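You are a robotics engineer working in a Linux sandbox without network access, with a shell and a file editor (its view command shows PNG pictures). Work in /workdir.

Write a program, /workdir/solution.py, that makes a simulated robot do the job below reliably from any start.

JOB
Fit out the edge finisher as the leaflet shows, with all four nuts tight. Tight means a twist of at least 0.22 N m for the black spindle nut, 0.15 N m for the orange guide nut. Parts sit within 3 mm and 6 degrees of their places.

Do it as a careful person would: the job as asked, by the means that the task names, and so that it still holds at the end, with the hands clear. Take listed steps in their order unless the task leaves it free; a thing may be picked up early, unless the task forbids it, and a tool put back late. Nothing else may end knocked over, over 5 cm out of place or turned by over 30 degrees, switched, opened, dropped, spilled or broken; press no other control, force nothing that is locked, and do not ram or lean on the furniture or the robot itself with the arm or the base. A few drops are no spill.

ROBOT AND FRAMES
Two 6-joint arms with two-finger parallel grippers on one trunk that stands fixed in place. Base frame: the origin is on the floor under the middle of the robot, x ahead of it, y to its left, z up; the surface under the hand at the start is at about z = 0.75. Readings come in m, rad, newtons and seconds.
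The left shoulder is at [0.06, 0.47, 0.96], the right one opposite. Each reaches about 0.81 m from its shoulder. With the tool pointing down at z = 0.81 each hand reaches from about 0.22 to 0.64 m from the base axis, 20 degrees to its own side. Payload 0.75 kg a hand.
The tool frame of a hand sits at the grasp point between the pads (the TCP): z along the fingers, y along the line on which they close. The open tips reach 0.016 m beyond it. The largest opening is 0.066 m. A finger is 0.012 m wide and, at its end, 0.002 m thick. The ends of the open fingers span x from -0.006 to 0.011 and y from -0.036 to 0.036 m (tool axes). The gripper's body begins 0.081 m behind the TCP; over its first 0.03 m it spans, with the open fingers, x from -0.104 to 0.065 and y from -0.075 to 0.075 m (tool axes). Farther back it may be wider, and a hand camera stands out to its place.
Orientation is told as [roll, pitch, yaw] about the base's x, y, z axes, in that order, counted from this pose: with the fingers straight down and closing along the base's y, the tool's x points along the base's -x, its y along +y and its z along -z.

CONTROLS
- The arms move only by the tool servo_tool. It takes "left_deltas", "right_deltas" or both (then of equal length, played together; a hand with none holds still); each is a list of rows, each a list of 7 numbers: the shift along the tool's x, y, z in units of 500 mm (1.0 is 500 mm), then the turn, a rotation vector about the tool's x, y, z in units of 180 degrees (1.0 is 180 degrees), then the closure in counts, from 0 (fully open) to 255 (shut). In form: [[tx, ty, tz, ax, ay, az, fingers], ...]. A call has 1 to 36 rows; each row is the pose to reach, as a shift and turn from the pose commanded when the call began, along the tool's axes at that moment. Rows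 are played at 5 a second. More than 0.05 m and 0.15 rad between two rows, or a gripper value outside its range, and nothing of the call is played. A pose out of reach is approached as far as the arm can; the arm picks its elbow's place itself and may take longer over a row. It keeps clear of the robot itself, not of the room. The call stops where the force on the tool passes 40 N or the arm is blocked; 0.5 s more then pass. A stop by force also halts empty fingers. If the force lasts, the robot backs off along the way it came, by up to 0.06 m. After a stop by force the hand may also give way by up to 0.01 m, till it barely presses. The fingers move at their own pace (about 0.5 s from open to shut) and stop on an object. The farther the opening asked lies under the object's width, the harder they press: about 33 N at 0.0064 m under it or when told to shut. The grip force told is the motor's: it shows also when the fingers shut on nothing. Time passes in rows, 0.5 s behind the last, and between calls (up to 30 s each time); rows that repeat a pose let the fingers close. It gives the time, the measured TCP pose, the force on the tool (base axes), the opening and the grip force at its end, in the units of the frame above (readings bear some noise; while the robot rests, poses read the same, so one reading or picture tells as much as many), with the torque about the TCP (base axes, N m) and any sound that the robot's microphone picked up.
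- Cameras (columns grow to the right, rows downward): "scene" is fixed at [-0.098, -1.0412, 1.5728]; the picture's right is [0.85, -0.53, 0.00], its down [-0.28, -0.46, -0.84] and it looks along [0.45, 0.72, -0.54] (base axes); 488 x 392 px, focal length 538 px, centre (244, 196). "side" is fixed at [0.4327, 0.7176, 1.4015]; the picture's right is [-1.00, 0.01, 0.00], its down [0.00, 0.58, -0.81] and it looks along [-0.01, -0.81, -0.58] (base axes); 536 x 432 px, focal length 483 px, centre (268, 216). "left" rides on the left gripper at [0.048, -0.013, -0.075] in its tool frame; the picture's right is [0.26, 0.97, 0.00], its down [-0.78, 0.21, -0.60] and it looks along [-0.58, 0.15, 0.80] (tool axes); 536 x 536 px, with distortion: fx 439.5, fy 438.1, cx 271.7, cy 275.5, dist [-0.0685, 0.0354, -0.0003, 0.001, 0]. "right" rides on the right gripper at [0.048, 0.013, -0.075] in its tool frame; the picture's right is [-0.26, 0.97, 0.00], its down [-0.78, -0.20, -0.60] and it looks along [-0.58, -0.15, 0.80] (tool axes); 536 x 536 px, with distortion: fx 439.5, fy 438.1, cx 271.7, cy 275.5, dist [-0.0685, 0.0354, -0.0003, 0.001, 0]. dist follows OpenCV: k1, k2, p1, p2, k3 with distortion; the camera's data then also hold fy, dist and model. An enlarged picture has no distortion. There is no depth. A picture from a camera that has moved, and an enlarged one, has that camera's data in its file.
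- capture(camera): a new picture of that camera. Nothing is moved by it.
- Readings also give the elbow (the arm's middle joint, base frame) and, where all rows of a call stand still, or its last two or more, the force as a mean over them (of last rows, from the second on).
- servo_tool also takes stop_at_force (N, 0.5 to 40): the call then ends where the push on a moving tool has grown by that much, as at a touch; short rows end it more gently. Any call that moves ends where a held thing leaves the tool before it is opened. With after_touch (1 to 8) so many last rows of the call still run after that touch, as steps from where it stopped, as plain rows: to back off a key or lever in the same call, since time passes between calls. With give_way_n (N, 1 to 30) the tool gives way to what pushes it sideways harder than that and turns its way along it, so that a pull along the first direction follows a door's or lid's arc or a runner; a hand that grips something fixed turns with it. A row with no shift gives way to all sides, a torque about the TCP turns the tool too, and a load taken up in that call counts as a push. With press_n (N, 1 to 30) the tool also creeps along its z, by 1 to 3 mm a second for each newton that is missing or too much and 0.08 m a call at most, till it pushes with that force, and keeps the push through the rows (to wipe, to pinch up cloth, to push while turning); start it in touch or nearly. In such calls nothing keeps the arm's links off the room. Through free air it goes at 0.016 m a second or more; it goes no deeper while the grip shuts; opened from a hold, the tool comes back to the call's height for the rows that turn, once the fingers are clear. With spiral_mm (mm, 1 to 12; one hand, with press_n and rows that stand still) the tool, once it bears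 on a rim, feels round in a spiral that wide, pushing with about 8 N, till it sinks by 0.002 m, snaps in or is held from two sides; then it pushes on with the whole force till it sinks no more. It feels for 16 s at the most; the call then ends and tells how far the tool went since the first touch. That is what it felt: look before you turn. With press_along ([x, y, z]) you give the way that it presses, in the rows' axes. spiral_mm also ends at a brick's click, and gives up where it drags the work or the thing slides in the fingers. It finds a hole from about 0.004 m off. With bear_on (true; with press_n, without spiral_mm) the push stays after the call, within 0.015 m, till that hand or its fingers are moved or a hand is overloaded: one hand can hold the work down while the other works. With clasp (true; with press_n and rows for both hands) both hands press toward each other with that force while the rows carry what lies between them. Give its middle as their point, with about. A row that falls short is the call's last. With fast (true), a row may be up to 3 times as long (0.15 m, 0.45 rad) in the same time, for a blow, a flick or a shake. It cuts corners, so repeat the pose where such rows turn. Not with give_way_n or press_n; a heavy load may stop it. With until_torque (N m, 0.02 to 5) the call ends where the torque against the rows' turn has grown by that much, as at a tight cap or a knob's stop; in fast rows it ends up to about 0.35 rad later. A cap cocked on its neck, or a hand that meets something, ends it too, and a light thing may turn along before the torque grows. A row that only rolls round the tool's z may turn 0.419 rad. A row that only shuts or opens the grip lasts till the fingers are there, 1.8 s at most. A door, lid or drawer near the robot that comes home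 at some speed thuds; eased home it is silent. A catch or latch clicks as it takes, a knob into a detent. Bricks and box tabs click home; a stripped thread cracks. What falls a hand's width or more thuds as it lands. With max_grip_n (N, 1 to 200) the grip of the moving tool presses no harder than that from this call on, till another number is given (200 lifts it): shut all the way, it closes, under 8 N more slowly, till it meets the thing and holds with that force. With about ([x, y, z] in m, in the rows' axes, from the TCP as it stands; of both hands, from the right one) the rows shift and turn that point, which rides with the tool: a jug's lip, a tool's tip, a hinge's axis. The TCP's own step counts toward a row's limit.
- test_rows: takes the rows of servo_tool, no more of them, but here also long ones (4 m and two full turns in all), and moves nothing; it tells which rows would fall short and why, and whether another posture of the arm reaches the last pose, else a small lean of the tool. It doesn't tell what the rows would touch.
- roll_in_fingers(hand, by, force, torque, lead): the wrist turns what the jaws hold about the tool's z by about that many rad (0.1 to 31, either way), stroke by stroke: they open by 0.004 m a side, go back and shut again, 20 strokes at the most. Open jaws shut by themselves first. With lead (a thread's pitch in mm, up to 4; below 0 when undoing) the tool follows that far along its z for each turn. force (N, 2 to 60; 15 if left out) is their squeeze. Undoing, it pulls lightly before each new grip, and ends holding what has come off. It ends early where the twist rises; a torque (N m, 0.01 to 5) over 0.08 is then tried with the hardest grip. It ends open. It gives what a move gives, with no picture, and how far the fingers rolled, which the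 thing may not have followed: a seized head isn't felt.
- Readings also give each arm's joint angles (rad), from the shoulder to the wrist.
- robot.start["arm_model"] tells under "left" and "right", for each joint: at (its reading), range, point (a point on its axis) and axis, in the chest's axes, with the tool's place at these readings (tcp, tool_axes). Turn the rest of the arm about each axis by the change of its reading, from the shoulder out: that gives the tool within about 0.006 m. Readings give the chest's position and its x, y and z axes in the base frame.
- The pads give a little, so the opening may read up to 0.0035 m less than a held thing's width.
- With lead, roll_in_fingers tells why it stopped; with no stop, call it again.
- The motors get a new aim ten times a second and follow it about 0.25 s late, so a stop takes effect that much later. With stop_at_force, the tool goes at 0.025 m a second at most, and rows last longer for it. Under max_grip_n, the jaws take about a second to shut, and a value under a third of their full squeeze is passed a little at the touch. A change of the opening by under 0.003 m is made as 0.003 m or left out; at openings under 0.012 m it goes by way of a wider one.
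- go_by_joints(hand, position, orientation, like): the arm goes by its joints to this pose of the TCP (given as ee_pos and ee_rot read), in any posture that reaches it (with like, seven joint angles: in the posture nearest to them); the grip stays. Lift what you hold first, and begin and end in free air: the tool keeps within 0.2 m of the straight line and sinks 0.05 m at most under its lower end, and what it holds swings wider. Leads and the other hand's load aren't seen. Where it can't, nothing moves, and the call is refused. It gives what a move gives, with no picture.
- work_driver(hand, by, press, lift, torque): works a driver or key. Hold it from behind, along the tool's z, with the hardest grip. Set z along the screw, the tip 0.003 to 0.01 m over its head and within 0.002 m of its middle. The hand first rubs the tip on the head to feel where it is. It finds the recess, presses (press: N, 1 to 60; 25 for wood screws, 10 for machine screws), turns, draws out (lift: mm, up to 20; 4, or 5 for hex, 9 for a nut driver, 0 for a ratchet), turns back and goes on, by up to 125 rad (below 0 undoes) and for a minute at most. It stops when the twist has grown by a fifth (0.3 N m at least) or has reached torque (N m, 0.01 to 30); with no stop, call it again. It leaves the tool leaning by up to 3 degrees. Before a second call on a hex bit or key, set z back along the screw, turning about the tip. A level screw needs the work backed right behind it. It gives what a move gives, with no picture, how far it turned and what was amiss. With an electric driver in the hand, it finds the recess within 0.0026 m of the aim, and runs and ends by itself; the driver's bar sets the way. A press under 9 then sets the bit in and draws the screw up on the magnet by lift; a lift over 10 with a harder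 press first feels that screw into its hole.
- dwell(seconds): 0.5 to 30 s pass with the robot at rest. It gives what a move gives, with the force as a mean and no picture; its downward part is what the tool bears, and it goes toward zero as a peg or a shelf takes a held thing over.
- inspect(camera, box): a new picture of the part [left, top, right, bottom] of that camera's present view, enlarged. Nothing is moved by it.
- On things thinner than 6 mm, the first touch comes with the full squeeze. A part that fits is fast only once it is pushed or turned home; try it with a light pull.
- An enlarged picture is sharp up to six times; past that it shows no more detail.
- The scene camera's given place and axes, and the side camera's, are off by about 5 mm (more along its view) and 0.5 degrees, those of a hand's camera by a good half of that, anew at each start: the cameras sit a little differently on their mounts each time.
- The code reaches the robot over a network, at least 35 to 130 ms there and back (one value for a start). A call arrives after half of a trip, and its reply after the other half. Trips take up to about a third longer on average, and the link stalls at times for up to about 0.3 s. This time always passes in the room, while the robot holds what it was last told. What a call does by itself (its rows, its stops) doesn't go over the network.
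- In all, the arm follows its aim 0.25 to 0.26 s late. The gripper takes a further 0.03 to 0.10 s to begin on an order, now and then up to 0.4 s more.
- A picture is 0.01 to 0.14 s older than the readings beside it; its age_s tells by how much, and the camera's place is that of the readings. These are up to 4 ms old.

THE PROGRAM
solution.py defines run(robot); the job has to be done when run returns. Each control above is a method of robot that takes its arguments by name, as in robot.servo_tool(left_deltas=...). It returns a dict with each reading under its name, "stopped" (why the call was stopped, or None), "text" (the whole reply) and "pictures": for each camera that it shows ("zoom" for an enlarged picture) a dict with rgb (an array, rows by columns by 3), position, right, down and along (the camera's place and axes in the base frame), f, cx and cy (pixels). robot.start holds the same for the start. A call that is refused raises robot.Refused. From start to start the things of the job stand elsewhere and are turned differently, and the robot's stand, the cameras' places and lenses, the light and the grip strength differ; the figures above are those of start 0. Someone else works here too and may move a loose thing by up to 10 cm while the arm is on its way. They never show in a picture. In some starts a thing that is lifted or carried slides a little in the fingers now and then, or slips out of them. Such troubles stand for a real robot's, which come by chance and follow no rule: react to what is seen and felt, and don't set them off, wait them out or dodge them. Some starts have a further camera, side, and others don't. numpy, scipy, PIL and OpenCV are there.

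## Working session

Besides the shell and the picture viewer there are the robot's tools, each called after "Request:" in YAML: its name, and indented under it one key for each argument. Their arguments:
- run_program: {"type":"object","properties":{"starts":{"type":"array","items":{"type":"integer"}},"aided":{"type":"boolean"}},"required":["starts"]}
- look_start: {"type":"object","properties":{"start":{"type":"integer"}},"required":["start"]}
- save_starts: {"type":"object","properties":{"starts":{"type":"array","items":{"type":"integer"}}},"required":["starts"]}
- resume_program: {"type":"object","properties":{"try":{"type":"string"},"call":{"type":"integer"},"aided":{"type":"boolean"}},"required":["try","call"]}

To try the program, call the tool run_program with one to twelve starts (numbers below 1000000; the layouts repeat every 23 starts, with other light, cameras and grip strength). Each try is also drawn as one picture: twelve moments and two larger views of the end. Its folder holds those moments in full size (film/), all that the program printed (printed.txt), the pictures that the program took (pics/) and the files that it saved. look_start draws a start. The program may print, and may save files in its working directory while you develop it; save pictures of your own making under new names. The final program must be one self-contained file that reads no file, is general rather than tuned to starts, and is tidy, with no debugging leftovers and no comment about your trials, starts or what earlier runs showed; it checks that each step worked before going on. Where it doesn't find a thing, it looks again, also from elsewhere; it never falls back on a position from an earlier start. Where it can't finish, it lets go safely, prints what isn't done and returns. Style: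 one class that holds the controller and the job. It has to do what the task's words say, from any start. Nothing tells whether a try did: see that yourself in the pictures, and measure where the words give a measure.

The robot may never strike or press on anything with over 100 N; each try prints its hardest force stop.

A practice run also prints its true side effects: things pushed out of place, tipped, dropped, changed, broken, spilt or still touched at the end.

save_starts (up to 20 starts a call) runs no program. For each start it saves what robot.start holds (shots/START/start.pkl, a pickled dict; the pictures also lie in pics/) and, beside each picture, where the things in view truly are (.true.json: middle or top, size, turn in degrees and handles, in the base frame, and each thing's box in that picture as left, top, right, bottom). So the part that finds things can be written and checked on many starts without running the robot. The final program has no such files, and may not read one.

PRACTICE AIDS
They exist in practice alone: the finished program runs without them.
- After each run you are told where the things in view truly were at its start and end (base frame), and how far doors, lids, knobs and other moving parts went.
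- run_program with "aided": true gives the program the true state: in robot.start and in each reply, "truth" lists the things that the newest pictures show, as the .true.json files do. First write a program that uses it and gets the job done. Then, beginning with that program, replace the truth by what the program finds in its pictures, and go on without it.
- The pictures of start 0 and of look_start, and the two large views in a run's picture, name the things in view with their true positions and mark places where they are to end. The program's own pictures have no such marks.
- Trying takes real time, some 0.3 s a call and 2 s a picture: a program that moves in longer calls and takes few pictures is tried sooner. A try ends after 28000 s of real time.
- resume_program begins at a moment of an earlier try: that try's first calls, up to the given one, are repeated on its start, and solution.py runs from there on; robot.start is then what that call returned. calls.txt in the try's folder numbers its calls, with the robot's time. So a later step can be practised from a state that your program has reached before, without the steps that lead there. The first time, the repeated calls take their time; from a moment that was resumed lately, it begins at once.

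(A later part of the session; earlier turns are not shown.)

```bash
cd /workdir && wc -l src/*.py && cat src/00_head.py src/10_arm.py
```

```text
  281 src/00_head.py
  238 src/10_arm.py
  351 src/20_fit.py
   48 src/30_parts.py
  155 src/35_survey.py
  126 src/40_room.py
  157 src/45_plan.py
  267 src/50_hands.py
  120 src/60_job.py
    4 src/90_run.py
 1747 total
"""Fit out the edge finisher as its leaflet shows.

Lengths are in mm, angles in rad. Poses are 4 x 4 matrices. "World" is the robot's base frame as the
hand cameras see it. A hand's pose is that of its tip frame: the tool's axes, midway between the
ends of the fingers.
"""
from collections import namedtuple
from types import SimpleNamespace

import cv2
import numpy as np
from scipy.spatial.transform import Rotation

HANDS = ("left", "right")
JOINTS = [0, 1, 3, 4, 5, 6]            # the entries of a joint reading that move
UP = np.array([0.0, 0.0, 1.0])
TOOL_DOWN = np.diag([-1.0, 1.0, -1.0])
TABLE = 750.0
WRIST = 200.0                          # from the wrist's centre to the tool's grasp point
ARM_LENGTH = 606.0                     # from the shoulder to the wrist's centre
REACH = 600.0                          # farthest that centre is sent from the shoulder
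UPPER_ARM_SLOPE = 0.19                 # the shoulder's joint lets the upper arm point no lower
WRIST_BEND = 0.33                      # a straighter wrist would whirl round at the least turn
TRUNK = 143.0                          # a hand stays ahead of this x
LOOKOUT_HEIGHT = 1035.0
OPEN = 66.0
TIP = np.array([3.5, 0.0, 16.0])       # the ends of the fingers in the tool frame
FINGER_END = np.array([4.9, 2.2, 0.0]) # the half sizes of the shut fingers' end

# The machine's frame: in the middle of its top plate, x toward its back, y to the left.
PLATE_HEIGHT = 52.0
PLATE = (81.4, 126.6)
BODY = (85.0, 130.0)
POSTS = {                              # x, y, radius, height
    "short spindle": (12.2, 50.0, 5.0, 74.0),
    "long spindle": (12.2, -50.0, 5.0, 94.0),
    "left stud": (-59.8, 95.0, 3.0, 25.6),
    "right stud": (-59.8, -95.0, 3.0, 25.6),
}
ROUND_SOCKET = (58.2, 103.0, 21.7, 13.5)
SQUARE_SOCKET = (60.1, -106.0, 14.7, 16.0)
SITES = {**POSTS, "round socket": ROUND_SOCKET, "square socket": SQUARE_SOCKET, "studs": (-59.8, 0.0, 3.0, 25.6)}
SWITCH = (-89.0, -98.0, 7.0, 17.0, -12.0)      # x, y, half sizes and top of the room that the fingers leave it
PITCH = {"black nut": 1.5, "orange nut": 1.0}
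TIGHT = {"black nut": 0.22, "orange nut": 0.15}    # N m
WRIST_FRICTION = 0.06                  # N m; it shows in the readings of the twist

# A part's frame lies in the middle of its underside. Its radius is half its width if it is not round.
# The face of its top ends in a bevel that drops to the rim; the mouth is the radius of its hole at the top.
Shape = namedtuple("Shape", "radius height face rim drop mouth")
PARTS = {
    "collar": Shape(16.0, 9.0, 15.2, 16.0, 0.85, 6.25),
    "drum": Shape(21.4, 42.0, 20.45, 21.38, 1.05, 6.25),
    "burnisher": Shape(23.8, 32.0, 23.0, 24.0, 1.2, 6.25),
    "spacer": Shape(11.0, 12.0, 10.2, 11.0, 0.85, 6.25),
    "felt": Shape(27.0, 18.0, 25.0, 27.0, 2.0, 6.25),
    "black nut": Shape(17.0, 16.0, 16.05, 0.0, 0.0, 5.95),
    "orange nut": Shape(12.5, 16.0, 11.5, 0.0, 0.0, 3.95),
    "jar": Shape(16.5, 40.0, 16.0, 17.0, 1.15, 0.0),
    "wax": Shape(10.0, 55.0, 9.65, 0.0, 0.5, 0.0),
    "guide": Shape(12.0, 12.0, 11.9, 0.0, 0.1, 4.0),
}
GUIDE_HALF_LENGTH = 110.0
GUIDE_HOLE = 95.0
GRIPS = {                              # how far above a part's underside the fingers may end, the best first
    "collar": (2.5,), "drum": (17.0, 26.0, 34.0), "burnisher": (13.0, 24.0), "spacer": (3.5,), "felt": (6.0, 10.0),
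    "black nut": (5.0, 9.0), "orange nut": (5.0, 9.0), "jar": (21.0, 34.0), "wax": (29.0, 43.0), "guide": (3.5,),
}
FULL_GRIP = 200.0                      # N, as a limit on the squeeze
SQUEEZE = {"felt": 7.0}                # the limit for what is soft
LEANS = (0.0, 0.1, 0.2, 0.3, 0.4, 0.5, 0.6, -0.15, -0.3)
SLACK = 4.0                            # the least gap between an open finger and a part
EASY = 5.0                             # a grasp that costs more is worth moving the part beforehand

# Colours, counted from that of the table's wood: ranges of log brightness, log red / green, log green / blue.
WOOD = ((-0.9, 0.35), (-0.05, 0.05), (-0.09, 0.09))
BENCH = ((-0.5, 0.15), (-0.24, -0.19), (-0.36, -0.3))
DARK = ((-1.3, -0.4), (-0.22, -0.13), (-0.35, -0.24))
CREAM = ((0.15, 0.7), (-0.2, -0.11), (-0.28, -0.17))
YELLOW = ((-0.7, 0.6), (-0.1, 0.1), (0.2, 0.6))
TINTS = {
    "collar": ((-0.3, 1.0), (-0.24, -0.13), (-0.37, -0.24)),
    "drum": DARK,
    "burnisher": ((-1.1, -0.1), (-0.08, 0.35), (-0.3, -0.09)),
    "spacer": YELLOW,
    "felt": CREAM,
    "black nut": DARK,
    "orange nut": ((-0.6, 0.2), (0.2, 0.5), (0.1, 0.9)),
    "jar": ((-0.7, 0.2), (-0.8, -0.33), (-1.0, -0.52)),
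    "wax": YELLOW,
    "guide": CREAM,
}

# The job: each part with its place in the machine's frame, in the leaflet's order.
Step = namedtuple("Step", "kind site seat")
STEPS = [
    Step("jar", "round socket", 0.0), Step("wax", "square socket", 0.0),
    Step("collar", "short spindle", 0.0), Step("collar", "long spindle", 0.0),
    Step("drum", "short spindle", 9.0), Step("burnisher", "long spindle", 9.0),
    Step("spacer", "long spindle", 41.0),
    Step("felt", "long spindle", 53.0),
    Step("collar", "short spindle", 51.0), Step("collar", "long spindle", 71.0),
    Step("black nut", "short spindle", 60.0), Step("black nut", "long spindle", 80.0),
    Step("guide", "studs", 0.0),
    Step("orange nut", "left stud", 12.0), Step("orange nut", "right stud", 12.0),
]

ATTEMPTS = 6                           # at each step
RESCUES = 16                           # how often parts may be moved to handier places
MAP = (380, 480)                       # half the size of the maps of the table, which lie in the machine's frame


class Setback(Exception):
    """A step did not work out."""


# ---------------------------------------------------------------------------------------- geometry

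def turn(vector):
    return cv2.Rodrigues(np.asarray(vector, float).reshape(3))[0]


def turn_vector(rotation):
    return Rotation.from_matrix(rotation).as_rotvec()


def pose(rotation=None, position=(0, 0, 0)):
    result = np.eye(4)
    result[:3, 3] = position
    if rotation is not None:
        result[:3, :3] = rotation
    return result


def inverse(p):
    return pose(p[:3, :3].T, -p[:3, :3].T @ p[:3, 3])


def apply(p, points):
    return np.asarray(points, float) @ p[:3, :3].T + p[:3, 3]


def shifted(p, shift):
    return pose(p[:3, :3], p[:3, 3] + shift)


def nudge(step):
    """The pose of a small shift and turn, given as six numbers."""
    return pose(turn(step[3:]), step[:3])


def difference(a, b):
    """The shift and turn from a to b, in a's axes."""
    relative = inverse(a) @ b
    return np.r_[relative[:3, 3], turn_vector(relative[:3, :3])]


def between(a, b, share):
    return a @ nudge(difference(a, b) * share)


def steps_between(a, b, shift, angle):
    """How many steps of this size at most lead from one pose to another."""
    step = difference(a, b)
    return int(max(np.linalg.norm(step[:3]) / shift, np.linalg.norm(step[3:]) / angle)) + 1


def attitude(yaw, lean):
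    """Fingers closing level, leaning from straight down toward the direction yaw."""
    return turn(UP * yaw) @ turn([0, -lean, 0]) @ TOOL_DOWN


def wrap(angle, period=2 * np.pi):
    return (angle + period / 2) % period - period / 2


def levelled(p, z):
    """The same place and heading, upright and at this height."""
    return pose(turn(UP * heading(p[:, 0])), (p[0, 3], p[1, 3], z))


def heading(vector):
    return float(np.arctan2(vector[1], vector[0]))


def along(angle):
    return np.array([np.cos(angle), np.sin(angle), 0.0])


def lattice(extent, step):
    """Points that fill a box of these half sizes round the origin."""
    axes = [np.arange(-round(half / step), round(half / step) + 1) * step for half in extent]
    return np.stack(np.meshgrid(*axes, indexing="ij"), -1).reshape(-1, len(axes))


def segment(a, b, count):
    """Points on a straight edge, with its direction."""
    a, b = np.asarray(a, float), np.asarray(b, float)
    share = (np.arange(count) + 0.5) / count
    return a + share[:, None] * (b - a), np.tile((b - a) / np.linalg.norm(b - a), (count, 1))


def arc(centre, radius, z, start, end, count):
    """Points on a level arc, with its direction."""
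    angle = start + (np.arange(count) + 0.5) / count * (end - start)
    cos, sin = np.cos(angle), np.sin(angle)
    points = np.stack([centre[0] + radius * cos, centre[1] + radius * sin, np.full(count, z)], 1)
    return points, np.stack([-sin, cos, np.zeros(count)], 1)


def cylinder_outline(eye, centre, radius, low, high, count):
    """The near foot, a side, the far rim and the other side of an upright cylinder."""
    offset = eye[:2] - centre[:2]
    middle = heading(offset)
    half = np.arccos(min(radius / max(np.linalg.norm(offset), 1e-6), 0.999))
    first, second = (np.asarray(centre[:2]) + radius * along(middle + s * half)[:2] for s in (1, -1))
    side = max(2, int((high - low) / 4))
    return [arc(centre, radius, low, middle - half, middle + half, count),
            segment([*first, low], [*first, high], side),
            arc(centre, radius, high, middle + half, middle - half + 2 * np.pi, count),
            segment([*second, high], [*second, low], side)]


def box_outline(eye, centre, half, low, high, spacing):
    """The outline of an upright box, and the near edges of its top."""
    corners = [np.asarray(centre[:2]) + np.multiply(half, s) for s in ((1, -1), (1, 1), (-1, 1), (-1, -1))]
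    facing = [(eye[:2] - c) @ along(i * np.pi / 2)[:2] > 0 for i, c in enumerate(corners)]
    outline, creases = [], []
    for i, a in enumerate(corners):
        b = corners[(i + 1) % 4]
        count = max(2, int(np.linalg.norm(b - a) / spacing))
        z, following = (low if facing[k % 4] else high for k in (i, i + 1))
        outline.append(segment([*a, z], [*b, z], count))
        if facing[i]:
            creases.append(segment([*a, high], [*b, high], count))
        if following != z:
            outline.append(segment([*b, z], [*b, following], max(2, int((high - low) / spacing))))
    return outline, creases


def gather(edges):
    """Join (edge, polarity) pairs. Polarity: 1 lighter inside, -1 darker inside, 0 any contrast."""
    return (np.vstack([e[0] for e, _ in edges]), np.vstack([e[1] for e, _ in edges]),
            np.concatenate([np.full(len(e[0]), p) for e, p in edges]))


def hidden(points, eye, centre, radius, low, high):
    """Which points an upright cylinder hides from the eye."""
    rays = eye - points
    rise = np.where(np.abs(rays[:, 2]) < 1e-6, 1e-6, rays[:, 2])
    first, last = (np.clip((z - points[:, 2]) / rise, 0, 1) for z in (low, high))
    nearest = ((np.asarray(centre[:2]) - points[:, :2]) * rays[:, :2]).sum(1) / ((rays[:, :2] ** 2).sum(1) + 1e-9)
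    nearest = np.clip(nearest, first, last)
    gap = np.linalg.norm(points[:, :2] + nearest[:, None] * rays[:, :2] - centre[:2], axis=1)
    return (gap < radius) & (last > first)


def behind_machine(points, eye):
    """Which points the machine's body hides from the eye."""
    rays = eye - points
    rays[np.abs(rays) < 1e-6] = 1e-6
    low, high = ((corner - points) / rays for corner in ((-BODY[0], -BODY[1], -PLATE_HEIGHT), (*BODY, 0)))
    return np.maximum(np.minimum(low, high).max(-1), 0) < np.maximum(low, high).min(-1)


def disc(radius):
    return cv2.getStructuringElement(cv2.MORPH_ELLIPSE, (2 * radius + 1, 2 * radius + 1))


def agreement(tints, ranges):
    """How well colours lie within these ranges, from 0 to 1."""
    low, high = np.transpose(ranges).astype("f4")
    excess = np.maximum(low - tints, tints - high) / np.float32([0.15, 0.04, 0.05])
    return np.clip(1 - excess.max(-1), 0, 1)


def sample(image, pixels):
    return cv2.remap(image, pixels[..., 0].astype("f4"), pixels[..., 1].astype("f4"), cv2.INTER_LINEAR,
                     borderMode=cv2.BORDER_REPLICATE)


class EdgeFinisherJob:
    """The controller of both arms and the job that they do."""

    def __init__(self, robot):
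        self.robot = robot
        self.reading = robot.start
        self.arm = {hand: self.describe_arm(hand) for hand in HANDS}
        self.machine = None
        self.sightings = []            # pictures of the machine, for the calibration
        self.fitted = []               # the parts that are on the machine
        self.loose = []                # the parts that lie about
        self.rescues = 0
        self.clutter = np.full(np.multiply(MAP, 2) + 1, -PLATE_HEIGHT, "f4")     # the height of other things

    # ------------------------------------------------------------------------------------ kinematics

    def describe_arm(self, hand):
        model = self.robot.start["arm_model"][hand]
        chest = 1000 * np.array(self.robot.start["chest position"])
        axes = np.array(model["axis"])[JOINTS]
        points = 1000 * np.array(model["point"])[JOINTS] + chest
        tool = pose(Rotation.from_matrix(np.array(model["tool_axes"]).T).as_matrix(),
                    1000 * np.array(model["tcp"]) + chest)
        mount = inverse(tool) @ self.given_pose(self.robot.start["pictures"][hand])
        arm = SimpleNamespace(
            axes=axes / np.linalg.norm(axes, axis=1)[:, None], points=points, tool=tool,
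            at=np.array(model["at"])[JOINTS], limits=np.array(model["range"])[JOINTS], shoulder=points[1],
            side=1 if hand == "left" else -1, mount=mount, tip=inverse(mount) @ pose(None, TIP),
            errors=np.zeros(17), lead=np.zeros(6), reviews=0, closure=0, held=None, parked=False)
        arm.aim = self.aim_for(arm, arm.at, arm.lead)
        return arm

    @staticmethod
    def forward(arm, angles):
        """The tool's pose as the motors tell it, and the joints' axes and points on them."""
        moved, axes, points = np.eye(4), np.empty((6, 3)), np.empty((6, 3))
        for i in range(6):
            axes[i], points[i] = moved[:3, :3] @ arm.axes[i], apply(moved, arm.points[i])
            rotation = turn(arm.axes[i] * (angles[i] - arm.at[i]))
            moved = moved @ pose(rotation, arm.points[i] - rotation @ arm.points[i])
        return moved @ arm.tool, axes, points

    def jacobian(self, arm, angles):
        tool, axes, points = self.forward(arm, angles)
        return tool, np.vstack([np.cross(axes, tool[:3, 3] - points).T, axes.T])

    def solve(self, arm, target, angles):
        """The joint angles for a tool pose, nearest to the given ones."""
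        scale = np.array([1, 1, 1, WRIST, WRIST, WRIST])
        for _ in range(40):
            tool, jacobian = self.jacobian(arm, angles)
            error = scale * np.r_[target[:3, 3] - tool[:3, 3], turn_vector(target[:3, :3] @ tool[:3, :3].T)]
            if np.abs(error).max() < 0.01:
                break
            jacobian = jacobian * scale[:, None]
            step = np.linalg.solve(jacobian.T @ jacobian + np.eye(6), jacobian.T @ error)
            angles = angles + step * min(1.0, 0.3 / np.abs(step).max())
            angles[2] = max(angles[2], 0.25)
        return angles

    def read_tool(self, hand):
        rotation = Rotation.from_euler("xyz", self.reading[hand + "_ee_rot"]).as_matrix() @ TOOL_DOWN
        return pose(rotation, 1000 * np.array(self.reading[hand + "_ee_pos"]))

    def read_angles(self, hand):
        return self.solve(self.arm[hand], self.read_tool(hand), np.array(self.reading[hand + "_joint angles"])[JOINTS])

    def opening(self, hand):
        return 1000 * self.reading[hand + "_grip_width"]

    def deviation(self, arm, angles):
        """What turns a pose told by the motors into the true one: the base's shift and tilt, the joints' offsets."""
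        _, axes, points = self.forward(arm, angles)
        result = pose(None, arm.errors[:3])
        for axis, point, error in zip([(1, 0, 0), (0, 1, 0), *axes], [points[0], points[0], *points], arm.errors[3:11]):
            rotation = turn(np.multiply(axis, error))
            result = result @ pose(rotation, point - rotation @ point)
        return result

    def camera_pose(self, arm, tool, angles):
        return self.deviation(arm, angles) @ tool @ arm.mount @ nudge(arm.errors[11:])

    def tip_pose(self, hand):
        arm = self.arm[hand]
        return self.camera_pose(arm, self.read_tool(hand), self.read_angles(hand)) @ arm.tip

    def angles_for(self, arm, tip, angles):
        """The joint readings at which the fingers truly have this pose, or the nearest within reach."""
        tool = self.within_reach(arm, tip) @ self.tool_in_tip(arm)
        for _ in range(2):
            angles = self.solve(arm, inverse(self.deviation(arm, angles)) @ tool, angles)
        return angles

    @staticmethod
    def tool_in_tip(arm):
        return inverse(arm.mount @ nudge(arm.errors[11:]) @ arm.tip)

    def stretch(self, arm, tips):
        """From the shoulder to the wrist's centre, for one or many poses of the fingers."""
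        wrist = self.tool_in_tip(arm) @ (0, 0, -WRIST, 1)
        return (tips @ wrist)[..., :3] - arm.shoulder - arm.errors[:3]

    @staticmethod
    def room_to_trunk(tips):
        hull = np.array([(x, y, z, 1) for x in (-108, 62) for y in (-75, 75) for z in (-97, -235)])
        return (tips[..., 0, :] @ hull.T).min(-1) - TRUNK

    def within_reach(self, arm, tip, margin=0.0):
        """The nearest pose of the fingers at this height that the arm can take."""
        wrist = self.stretch(arm, tip)
        room = np.sqrt(max((REACH - margin) ** 2 - wrist[2] ** 2, 1.0)) / np.linalg.norm(wrist[:2])
        tip = shifted(tip, np.r_[wrist[:2] * min(room - 1, 0), 0])
        return shifted(tip, (max(margin - self.room_to_trunk(tip), 0), 0, 0))

    # ---------------------------------------------------------------------------------------- motion

    def friction(self, arm, angles):
        """How far each joint's aim lies from it at rest, and the half width of its dead band."""
        stretch = np.linalg.norm((self.forward(arm, angles)[2][4] - arm.shoulder)[:2]) / 1000
        return (np.array([0, -0.058 * stretch, -0.006, 0, 0, 0]),
                np.array([0.0026, 0.006 + 0.029 * stretch, 0.0075, 0.002, 0.004, 0.003]))

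    def aim_for(self, arm, angles, lead):
        """The aim at which the joints rest at these angles; lead tells where each is in its dead band, from -1 to 1."""
        sag, band = self.friction(arm, angles)
        return self.forward(arm, np.clip(angles + sag + band * lead, arm.limits[:, 0] + 0.05, arm.limits[:, 1] - 0.05))[0]

    def call(self, name, **arguments):
        reply = getattr(self.robot, name)(**arguments)
        if "left_ee_pos" in reply:
            self.reading = reply
        return reply

    def play(self, hand, aims, **options):
        """Send a hand's aim through these poses and keep track of it. Tells why it was stopped, if it was."""
        arm = self.arm[hand]
        for first in range(0, len(aims), 36):
            steps = [difference(arm.aim, aim) for aim in aims[first:first + 36]]
            rows = [[*(step[:3] / 500).tolist(), *(step[3:] / np.pi).tolist(), arm.closure] for step in steps]
            stopped = self.call("servo_tool", **{hand + "_deltas": rows}, **options)["stopped"]
            if stopped:
                arm.lead, arm.reviews = np.zeros(6), 0
                arm.aim = self.aim_for(arm, self.read_angles(hand), arm.lead)
                return stopped
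            arm.aim = arm.aim @ nudge(steps[-1])
        return None

    def follow(self, hand, tips, pace=40.0, free=True, **options):
        """Move the fingers through these poses, by pace per row, with the joints' friction allowed for."""
        arm = self.arm[hand]
        arm.parked = False
        angles, last, aims = self.read_angles(hand), self.tip_pose(hand), [arm.aim]
        for tip in tips:
            count = steps_between(last, tip, pace, pace / 330)
            for k in range(count):
                following = self.angles_for(arm, between(last, tip, (k + 1) / count), angles)
                arm.lead, angles = np.clip(arm.lead + (following - angles) / 0.0015, -1, 1), following
                start, end = aims[-1], self.aim_for(arm, angles, arm.lead)
                rows = steps_between(start, end, 45, 0.135)
                aims += [between(start, end, (row + 1) / rows) for row in range(rows)]
            last = tip
        stopped = self.play(hand, aims[1:] + aims[-1:], **options)
        if free and not stopped:
            arm.reviews = min(arm.reviews + 1, 7)
            arm.aim = between(arm.aim, self.aim_for(arm, self.read_angles(hand), arm.lead), 1 / arm.reviews)
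        return stopped

    def trim(self, hand, shift):
        """A small shift of the fingers, by the shift of the aim that comes nearest to it through the dead bands."""
        arm = self.arm[hand]
        angles = self.read_angles(hand)
        sag, band = self.friction(arm, angles)
        tool, jacobian = self.jacobian(arm, angles)
        motion = jacobian[:3] + np.cross(jacobian[3:].T, tool[:3, :3] @ TIP).T
        response = np.linalg.inv(self.jacobian(arm, angles + sag + band * arm.lead)[1])[:, :3]
        best = np.asarray(shift, float)
        for size in ((6, 6, 14), (1.5, 1.5, 4), (0.3, 0.3, 1)):
            tries = best + lattice((1, 1, 1), 1 / 6) * size
            lead = band * arm.lead + tries @ response.T
            moved = (lead - np.clip(lead, -band, band)) @ motion.T
            best = tries[((((moved - shift) * (1, 1, 0.4)) ** 2).sum(1) + 0.002 * (tries ** 2).sum(1)).argmin()]
        if not self.play(hand, [shifted(arm.aim, best)] * 2):
            moved = (self.read_angles(hand) - angles) / band
            arm.lead = np.clip(arm.lead + response @ best / band - moved, -1, 1)
            arm.lead += (np.sign(moved) - arm.lead) * np.minimum(np.abs(moved), 1)

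    def overtravel(self, hand):
        """How far the aim lies below the fingers beyond what sag and friction account for."""
        arm = self.arm[hand]
        angles = self.read_angles(hand)
        sag, band = self.friction(arm, angles)
        lag = self.solve(arm, arm.aim, angles) - angles - sag
        return -self.jacobian(arm, angles)[1][2] @ (lag - np.clip(lag, -band, band))

    def settle(self, hand, tip, point=(0, 0, 0), level=0.5, height=1.5, angle=0.02):
        """Bring a point that rides with the fingers to where it is in the pose tip. Tells what is missing.

        Each move scatters by about a millimetre, so the limits widen as the attempts go on.
        """
        for attempt in range(24):
            now = self.tip_pose(hand)
            error, slack = apply(tip, point) - apply(now, point), 1 + (attempt / 9) ** 2
            askew = np.linalg.norm(difference(now, tip)[3:])
            if attempt < 3 and (askew > angle or np.linalg.norm(error[:2]) > 4 or abs(error[2]) > 5 + height):
                self.follow(hand, [tip], pace=10)
            elif np.linalg.norm(error[:2]) > level * slack or abs(error[2]) > height * slack ** 0.5:
                self.trim(hand, np.clip(0.85 * error, -4, 4))
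            else:
                break
        return apply(tip, point) - apply(self.tip_pose(hand), point)

    def sink(self, hand, goal, point, push=7.0, guided=np.inf):
        """Lower a point that rides with the fingers to the goal, and tell how far above it stays.

        It is not steered on the last, guided part of its way.
        """
        limit, sidesteps, left = max(self.overtravel(hand), 0) + push, 4, []
        for _ in range(30):
            error = goal - apply(self.tip_pose(hand), point)
            if error[2] > -0.8 or self.overtravel(hand) > limit or (len(left) > 4 and left[-5] + error[2] < 0.6):
                break
            sideways = np.clip(0.85 * error[:2], -2, 2) * (-error[2] > guided)
            if sidesteps and np.linalg.norm(sideways) > 0.8:
                sidesteps -= 1
                self.trim(hand, np.r_[sideways, 0])
            else:
                left.append(-error[2])
                self.trim(hand, np.r_[sideways, max(error[2], -2.5)])
        return apply(self.tip_pose(hand), point)[2] - goal[2]

    def ask_opening(self, hand, width):
        """The fingers go to this opening during the next move."""
        self.arm[hand].closure = int(np.clip(round(255 * (1 - width / OPEN)), 0, 255))

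    def set_opening(self, hand, width, **options):
        self.ask_opening(hand, width)
        self.play(hand, [self.arm[hand].aim] * 2, **options)
```

```bash
cd /workdir && cat src/50_hands.py
```

```text
    # -------------------------------------------------------------------------------------- handling

    def measure(self, hand, kind, guess, *searches):
        """Fit a part, at about this pose in the world, in a close picture. Tells its pose and how well it fits.

        A search is a spread, a reach and a depth; the wider ones are made only where the first do not fit well.
        """
        shape = PARTS[kind]
        guess = self.arm[hand].tip @ inverse(self.tip_pose(hand)) @ guess
        if kind == "guide":
            view = self.look(hand)
        else:
            view = self.look_closely(hand, apply(guess, UP * 0.7 * shape.height), 1.2 * shape.radius + 0.3 * shape.height + 6)
        best = None
        for search in searches:
            fit = self.fit_part(view, kind, guess, *search)
            if best is None or fit.share > best.share + 0.08:
                best = fit
            if best.share > 0.62:
                break
        return view.camera @ best.pose, best.share

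    def lookout(self, hand, part, grasp):
        """Go to where the hand's camera has a part's top in view, if possible straight above this grasp."""
        arm, picture = self.arm[hand], self.robot.start["pictures"][hand]
        width = OPEN * (1 - arm.closure / 255)
        view = SimpleNamespace(picture=picture, rgb=picture["rgb"], hand=hand)
        view.blocked = self.finger_mask(view, width)
        near = self.machine @ part.place @ grasp
        top = apply(self.machine @ part.place, UP * PARTS[part.kind].height)
        ahead = heading(top - arm.shoulder)
        above = [shifted(near, UP * (top[2] + rise - near[2, 3])) for rise in (15, 30, 50, 80)]
        aside = [self.viewpoint(hand, top, ahead + swing, lean, top[2] + rise)
                 for rise in (50, 100, 160) for lean in (0, 0.25, 0.5) for swing in np.arange(-2.1, 2.2, 0.35)]
        best, relief = (-np.inf, None), self.relief()
        for tips, detour in ((above, 0), (aside, 0.15)):
            tips = np.array([self.within_reach(arm, tip, 3) for tip in tips])
            cost, room = self.rate(hand, width, tips, relief)
            for tip in tips[np.isfinite(cost) & (room > 4)]:
                camera = tip @ inverse(arm.tip)
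                shows = self.showing(view, part, camera) * (2.5 if part.kind == "guide" else 1)
                score = min(shows, 0.7) - np.linalg.norm(camera[:3, 3] - top) / 1500 - detour
                best = max(best, (score, tip), key=lambda pair: pair[0])
            if best[0] > 0.45:
                break
        if best[1] is None:
            raise Setback(f"the {part.kind} cannot be looked at")
        self.travel(hand, best[1])
        self.call("dwell", seconds=0.5)

    def locate(self, hand, part, grasp):
        """Look closely at a loose part, which may lie on something low, and correct its place. Tells by how much."""
        self.lookout(hand, part, grasp)
        found, share = self.measure(hand, part.kind, self.machine @ part.place,
                                    (self.doubt(part.kind, 4), 7), (self.doubt(part.kind, 4, 2, 0.06), 7, 2))
        if share < 0.42:
            raise Setback(f"the {part.kind} is no longer where it was")
        before, found = part.place, inverse(self.machine) @ found
        part.place = levelled(found, max(found[2, 3], before[2, 3]) if found[2, 2] < 0.9995 else before[2, 3])
        return np.linalg.norm((part.place - before)[:2, 3])

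    def lower_round(self, hand, part, grasp):
        """Bring the open fingers down round a part."""
        tip = self.machine @ part.place @ grasp
        above = shifted(tip, UP * max(PARTS[part.kind].height - grasp[2, 3] + 8, 13))
        self.travel(hand, above)
        self.settle(hand, above, level=1.2, height=3, angle=0.015)
        self.move(hand, [shifted(tip, UP * 2)], 5)
        error = self.settle(hand, tip, level=0.8, height=1.2, angle=0.05)
        if np.abs(error).max() > 3.5:
            raise Setback(f"the fingers do not get down round the {part.kind}")

    def rise(self, hand, by):
        self.move(hand, [shifted(self.tip_pose(hand), UP * by)], 8)

    def grips(self, hand, kind):
        return (-9 if kind in SQUEEZE else -5) < self.opening(hand) - 2 * PARTS[kind].radius < 2.5

    def pick_up(self, hand, part, grasp):
        arm = self.arm[hand]
        self.lower_round(hand, part, grasp)
        self.set_opening(hand, 0, max_grip_n=SQUEEZE.get(part.kind, FULL_GRIP))
        if not self.grips(hand, part.kind):
            self.set_opening(hand, 2 * (PARTS[part.kind].radius + SLACK))
            raise Setback(f"the fingers missed the {part.kind}")
        arm.held = SimpleNamespace(kind=part.kind, pose=inverse(self.tip_pose(hand)) @ self.machine @ part.place)
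        self.loose = [other for other in self.loose if other is not part]
        self.rise(hand, 25)
        self.check_hold(hand)

    def check_hold(self, hand, roughly=False):
        """Make sure that the hand still has its part, and see how that sits in the fingers."""
        held = self.arm[hand].held
        if not self.grips(hand, held.kind):
            raise Setback(f"the {held.kind} slipped out of the fingers")
        spin = self.doubt(held.kind, 1)[5]
        searches = [([reach] * 3 + [tilt, tilt, spin], reach, reach - 1) for reach, tilt in ((3, 0.02), (8, 0.03), (5, 0.1))]
        found, share = self.measure(hand, held.kind, self.tip_pose(hand) @ held.pose, *searches)
        if share > 0.45:
            held.pose = inverse(self.tip_pose(hand)) @ found
        elif not roughly:
            raise Setback(f"it does not show how the {held.kind} sits in the fingers")

    def held_place(self, hand):
        return inverse(self.machine) @ self.tip_pose(hand) @ self.arm[hand].held.pose

    def let_go(self, hand, width):
        """Open the fingers. Tells the part as it stands then."""
        arm = self.arm[hand]
        part = SimpleNamespace(kind=arm.held.kind, place=self.held_place(hand))
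        self.set_opening(hand, width)
        arm.held = None
        return part

    def set_down(self, way):
        """Put the held part on the table."""
        hand, held = way.hand, self.arm[way.hand].held
        goal = self.machine @ way.place
        self.travel(hand, shifted(goal, UP * 20) @ inverse(held.pose))
        self.check_hold(hand, roughly=True)
        self.settle(hand, shifted(goal, UP * 8) @ inverse(held.pose), held.pose[:3, 3], level=2, height=2)
        self.sink(hand, goal[:3, 3] - UP, held.pose[:3, 3])
        part = self.let_go(hand, way.width)
        part.place = levelled(part.place, way.place[2, 3])
        self.loose.append(part)
        self.rise(hand, PARTS[part.kind].height - way.grasp[2, 3] + 15)

    def drag(self, part, way):
        """Put a corner of the shut fingers in a part's hole and pull the part along the table."""
        hand, tip = way.hand, self.machine @ part.place @ way.grasp
        corner = self.lowest_corner(tip)
        self.travel(hand, shifted(tip, UP * 20))
        self.settle(hand, shifted(tip, UP * 7), corner, level=0.7)
        tip = shifted(tip, UP * (self.sink(hand, apply(tip, corner) - 3 * UP, corner, 6, 6.3) - 8))
        self.follow(hand, [tip, shifted(tip, self.machine[:3, :3] @ way.shift)], pace=5, free=False)
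        self.rise(hand, 25)

    def sight_machine(self, hand):
        """The machine's pose as it shows from where the hand is now."""
        view = self.look(hand)
        fit = self.fit_edges(view, self.machine_edges, inverse(view.camera) @ self.machine, [0.5] * 3 + [0.001] * 3, 9)
        return view.camera @ fit.pose if fit.share > 0.5 and fit.support > 30 else self.machine

    def insert(self, way, step):
        """Lower the held part onto its post or into its socket, and let it go there."""
        hand, held = way.hand, self.arm[way.hand].held
        top = SITES[step.site][3]
        self.travel(hand, self.machine @ levelled(way.place, top + 13) @ inverse(held.pose))
        for miss in ((0, 0), (0, 0), (1.5, 0), (-1.5, 0), (0, 1.5), (0, -1.5)):
            self.settle(hand, self.machine @ levelled(way.place, top + 8) @ inverse(held.pose), held.pose[:3, 3], level=1, height=2)
            self.check_hold(hand)
            mouth = self.sight_machine(hand) @ levelled(way.place, top) @ pose(None, (*miss, 0))
            self.settle(hand, shifted(mouth, UP * 3) @ inverse(held.pose), held.pose[:3, 3], level=0.45, height=1.2)
            depth, enough = (4.5, 1.8) if step.kind in PITCH else (7, 4)
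            if depth - self.sink(hand, mouth[:3, 3] - UP * depth, held.pose[:3, 3], 10, depth + 0.3) > enough:
                break
            self.rise(hand, 8)
        else:
            raise Setback(f"the {step.kind} does not go on the {step.site}")
        if step.kind in PITCH:
            self.start_thread(hand)
        else:
            self.slide_down(hand, shifted(mouth, UP * (way.place[2, 3] + 1 - top))[:3, 3])
        height = self.let_go(hand, way.width).place[2, 3]
        self.fitted.append(SimpleNamespace(kind=step.kind, way=way, place=levelled(way.place, height if step.kind in PITCH else step.seat)))
        self.rise(hand, PARTS[step.kind].height - way.grasp[2, 3] + 12)

    def slide_down(self, hand, goal):
        """Lower the held part along the post or the socket that guides it; where it catches, ease off and sway it."""
        point = self.arm[hand].held.pose[:3, 3]
        way = goal - apply(self.tip_pose(hand), point)
        tip = shifted(self.tip_pose(hand), way)
        if way[2] < -12:
            self.follow(hand, [shifted(tip, 5 * UP)], pace=6, free=False)
        for sway in (2.5, 3.5, 4.5, 0):
            left = self.sink(hand, goal, point)
            if left < 2.5 or not sway:
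                break
            self.follow(hand, [shifted(tip, sway * np.sin(0.8 * k) * along(0.2 * k) + UP * max(left + 4 - 0.3 * k, 0))
                               for k in range(33)], free=False)

    def gauge(self, hand, part):
        """How far above its place a part on the machine stands, or None if it does not show there."""
        found, share = self.measure(hand, part.kind, self.machine @ part.place, (self.doubt(part.kind, 1, 3, 0.005), 3, 4))
        offset = (inverse(self.machine) @ found - part.place)[:3, 3]
        return offset[2] if share > 0.42 and np.linalg.norm(offset[:2]) < 3 else None

    # ------------------------------------------------------------------------------------------ nuts

    def round_nut(self, place, grasp, yaws, lead=0.0):
        """The poses of the fingers as they go round a nut's axis, sinking by lead for each turn."""
        return np.array([self.machine @ pose(turn(UP * yaw), place[:3, 3] + UP * lead * (yaw - yaws[0]) / (2 * np.pi)) @ grasp
                         for yaw in yaws])

    def start_thread(self, hand):
        """Give the held nut its first turn, with a light push."""
        held, place = self.arm[hand].held, self.held_place(hand)
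        tips = self.round_nut(shifted(place, -2 * UP), inverse(held.pose), heading(place[:, 0]) - np.arange(0.1, 2.4, 0.1))
        count = np.r_[np.isfinite(self.rate(hand, 2 * (PARTS[held.kind].radius + SLACK), tips, self.relief())[0]), False].argmin()
        if count:
            self.follow(hand, tips[:count], free=False, until_torque=0.2)

    def nut_yaw(self, way):
        """How far the fingers have gone round the nut."""
        middle = way.yaws.mean()
        return middle + wrap(heading((inverse(self.machine) @ self.tip_pose(way.hand) @ inverse(way.grasp))[:, 0]) - middle)

    def regrip(self, way, nut, seat):
        """Open the fingers and take them back round the nut. Tells how far above its seat that still is."""
        hand = way.hand
        self.set_opening(hand, 2 * PARTS[nut.kind].radius + 12)
        back = self.round_nut(nut.place, way.grasp, np.r_[way.yaws[way.yaws > self.nut_yaw(way)][::-1], way.yaws[0]])
        self.move(hand, back, 40)
        self.settle(hand, back[-1], level=0.8, height=1.6, angle=0.03)
        above = self.gauge(hand, nut)
        if above is None:
            raise Setback(f"the {nut.kind} does not show on its thread")
        height = nut.place[2, 3] + above
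        nut.place[2, 3] = max(nut.place[2, 3] + 0.7 * above, seat)
        return height - seat

    def grip_nut(self, hand, nut, force):
        self.set_opening(hand, 0, max_grip_n=force)
        if not self.grips(hand, nut.kind):
            raise Setback(f"the fingers missed the {nut.kind}")

    def stroke(self, way, nut, yaws):
        """Turn the gripped nut through these yaws. Tells how far the fingers have crept off it sideways."""
        tips = self.round_nut(nut.place, way.grasp, yaws, PITCH[nut.kind])
        self.follow(way.hand, tips[1:], free=False)
        nut.place[2, 3] -= PITCH[nut.kind] * (yaws[0] - yaws[-1]) / (2 * np.pi)
        return abs(difference(tips[-1], self.tip_pose(way.hand))[0])

    def pull(self, way, nut, step):
        """Turn the gripped nut by steps until the fingers slip round it. Tells whether the twist has shown it tight."""
        yaw, tight = way.yaws[0], 0
        while yaw - step > way.yaws[-1] and tight < 3:
            crept = self.stroke(way, nut, [yaw, yaw - step])
            twist = -np.dot(self.reading[way.hand + "_torque"], self.read_tool(way.hand)[:3, 2])
            tight += twist > TIGHT[nut.kind] + WRIST_FRICTION
            yaw, step = yaw - step, 0.12 if twist > 2.5 * WRIST_FRICTION else step
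            if crept > 4.5:
                break
        return tight > 0

    def tighten(self, step):
        """Run the nut down with a light grip, then pull it with the full one, which slips before a thread can strip."""
        nut, pitch = self.fitted[-1], PITCH[step.kind]
        way = self.plan_strokes(nut, step.seat)
        first, last = way.yaws[[0, -1]]
        self.ask_opening(way.hand, 2 * PARTS[nut.kind].radius + 12)
        self.lower_round(way.hand, SimpleNamespace(kind=nut.kind, place=pose(turn(UP * first), nut.place[:3, 3])), way.grasp)
        tight = 0
        for _ in range(int(2 * np.pi * (nut.place[2, 3] - step.seat + 3) / pitch / (first - last)) + 12):
            gap = self.regrip(way, nut, step.seat)
            if gap > 1.5:
                self.grip_nut(way.hand, nut, 12)
                self.stroke(way, nut, way.yaws[way.yaws > first - 2 * np.pi * (gap - 1) / pitch])
            else:
                self.grip_nut(way.hand, nut, FULL_GRIP)
                tight += self.pull(way, nut, 0.12 if tight else 0.25)
                nut.place[2, 3] = max(nut.place[2, 3], step.seat)
            if tight == 3:
                self.set_opening(way.hand, 2 * PARTS[nut.kind].radius + 12)
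                return self.rise(way.hand, 30)
        raise Setback(f"the {step.kind} on the {step.site} does not get tight")
```

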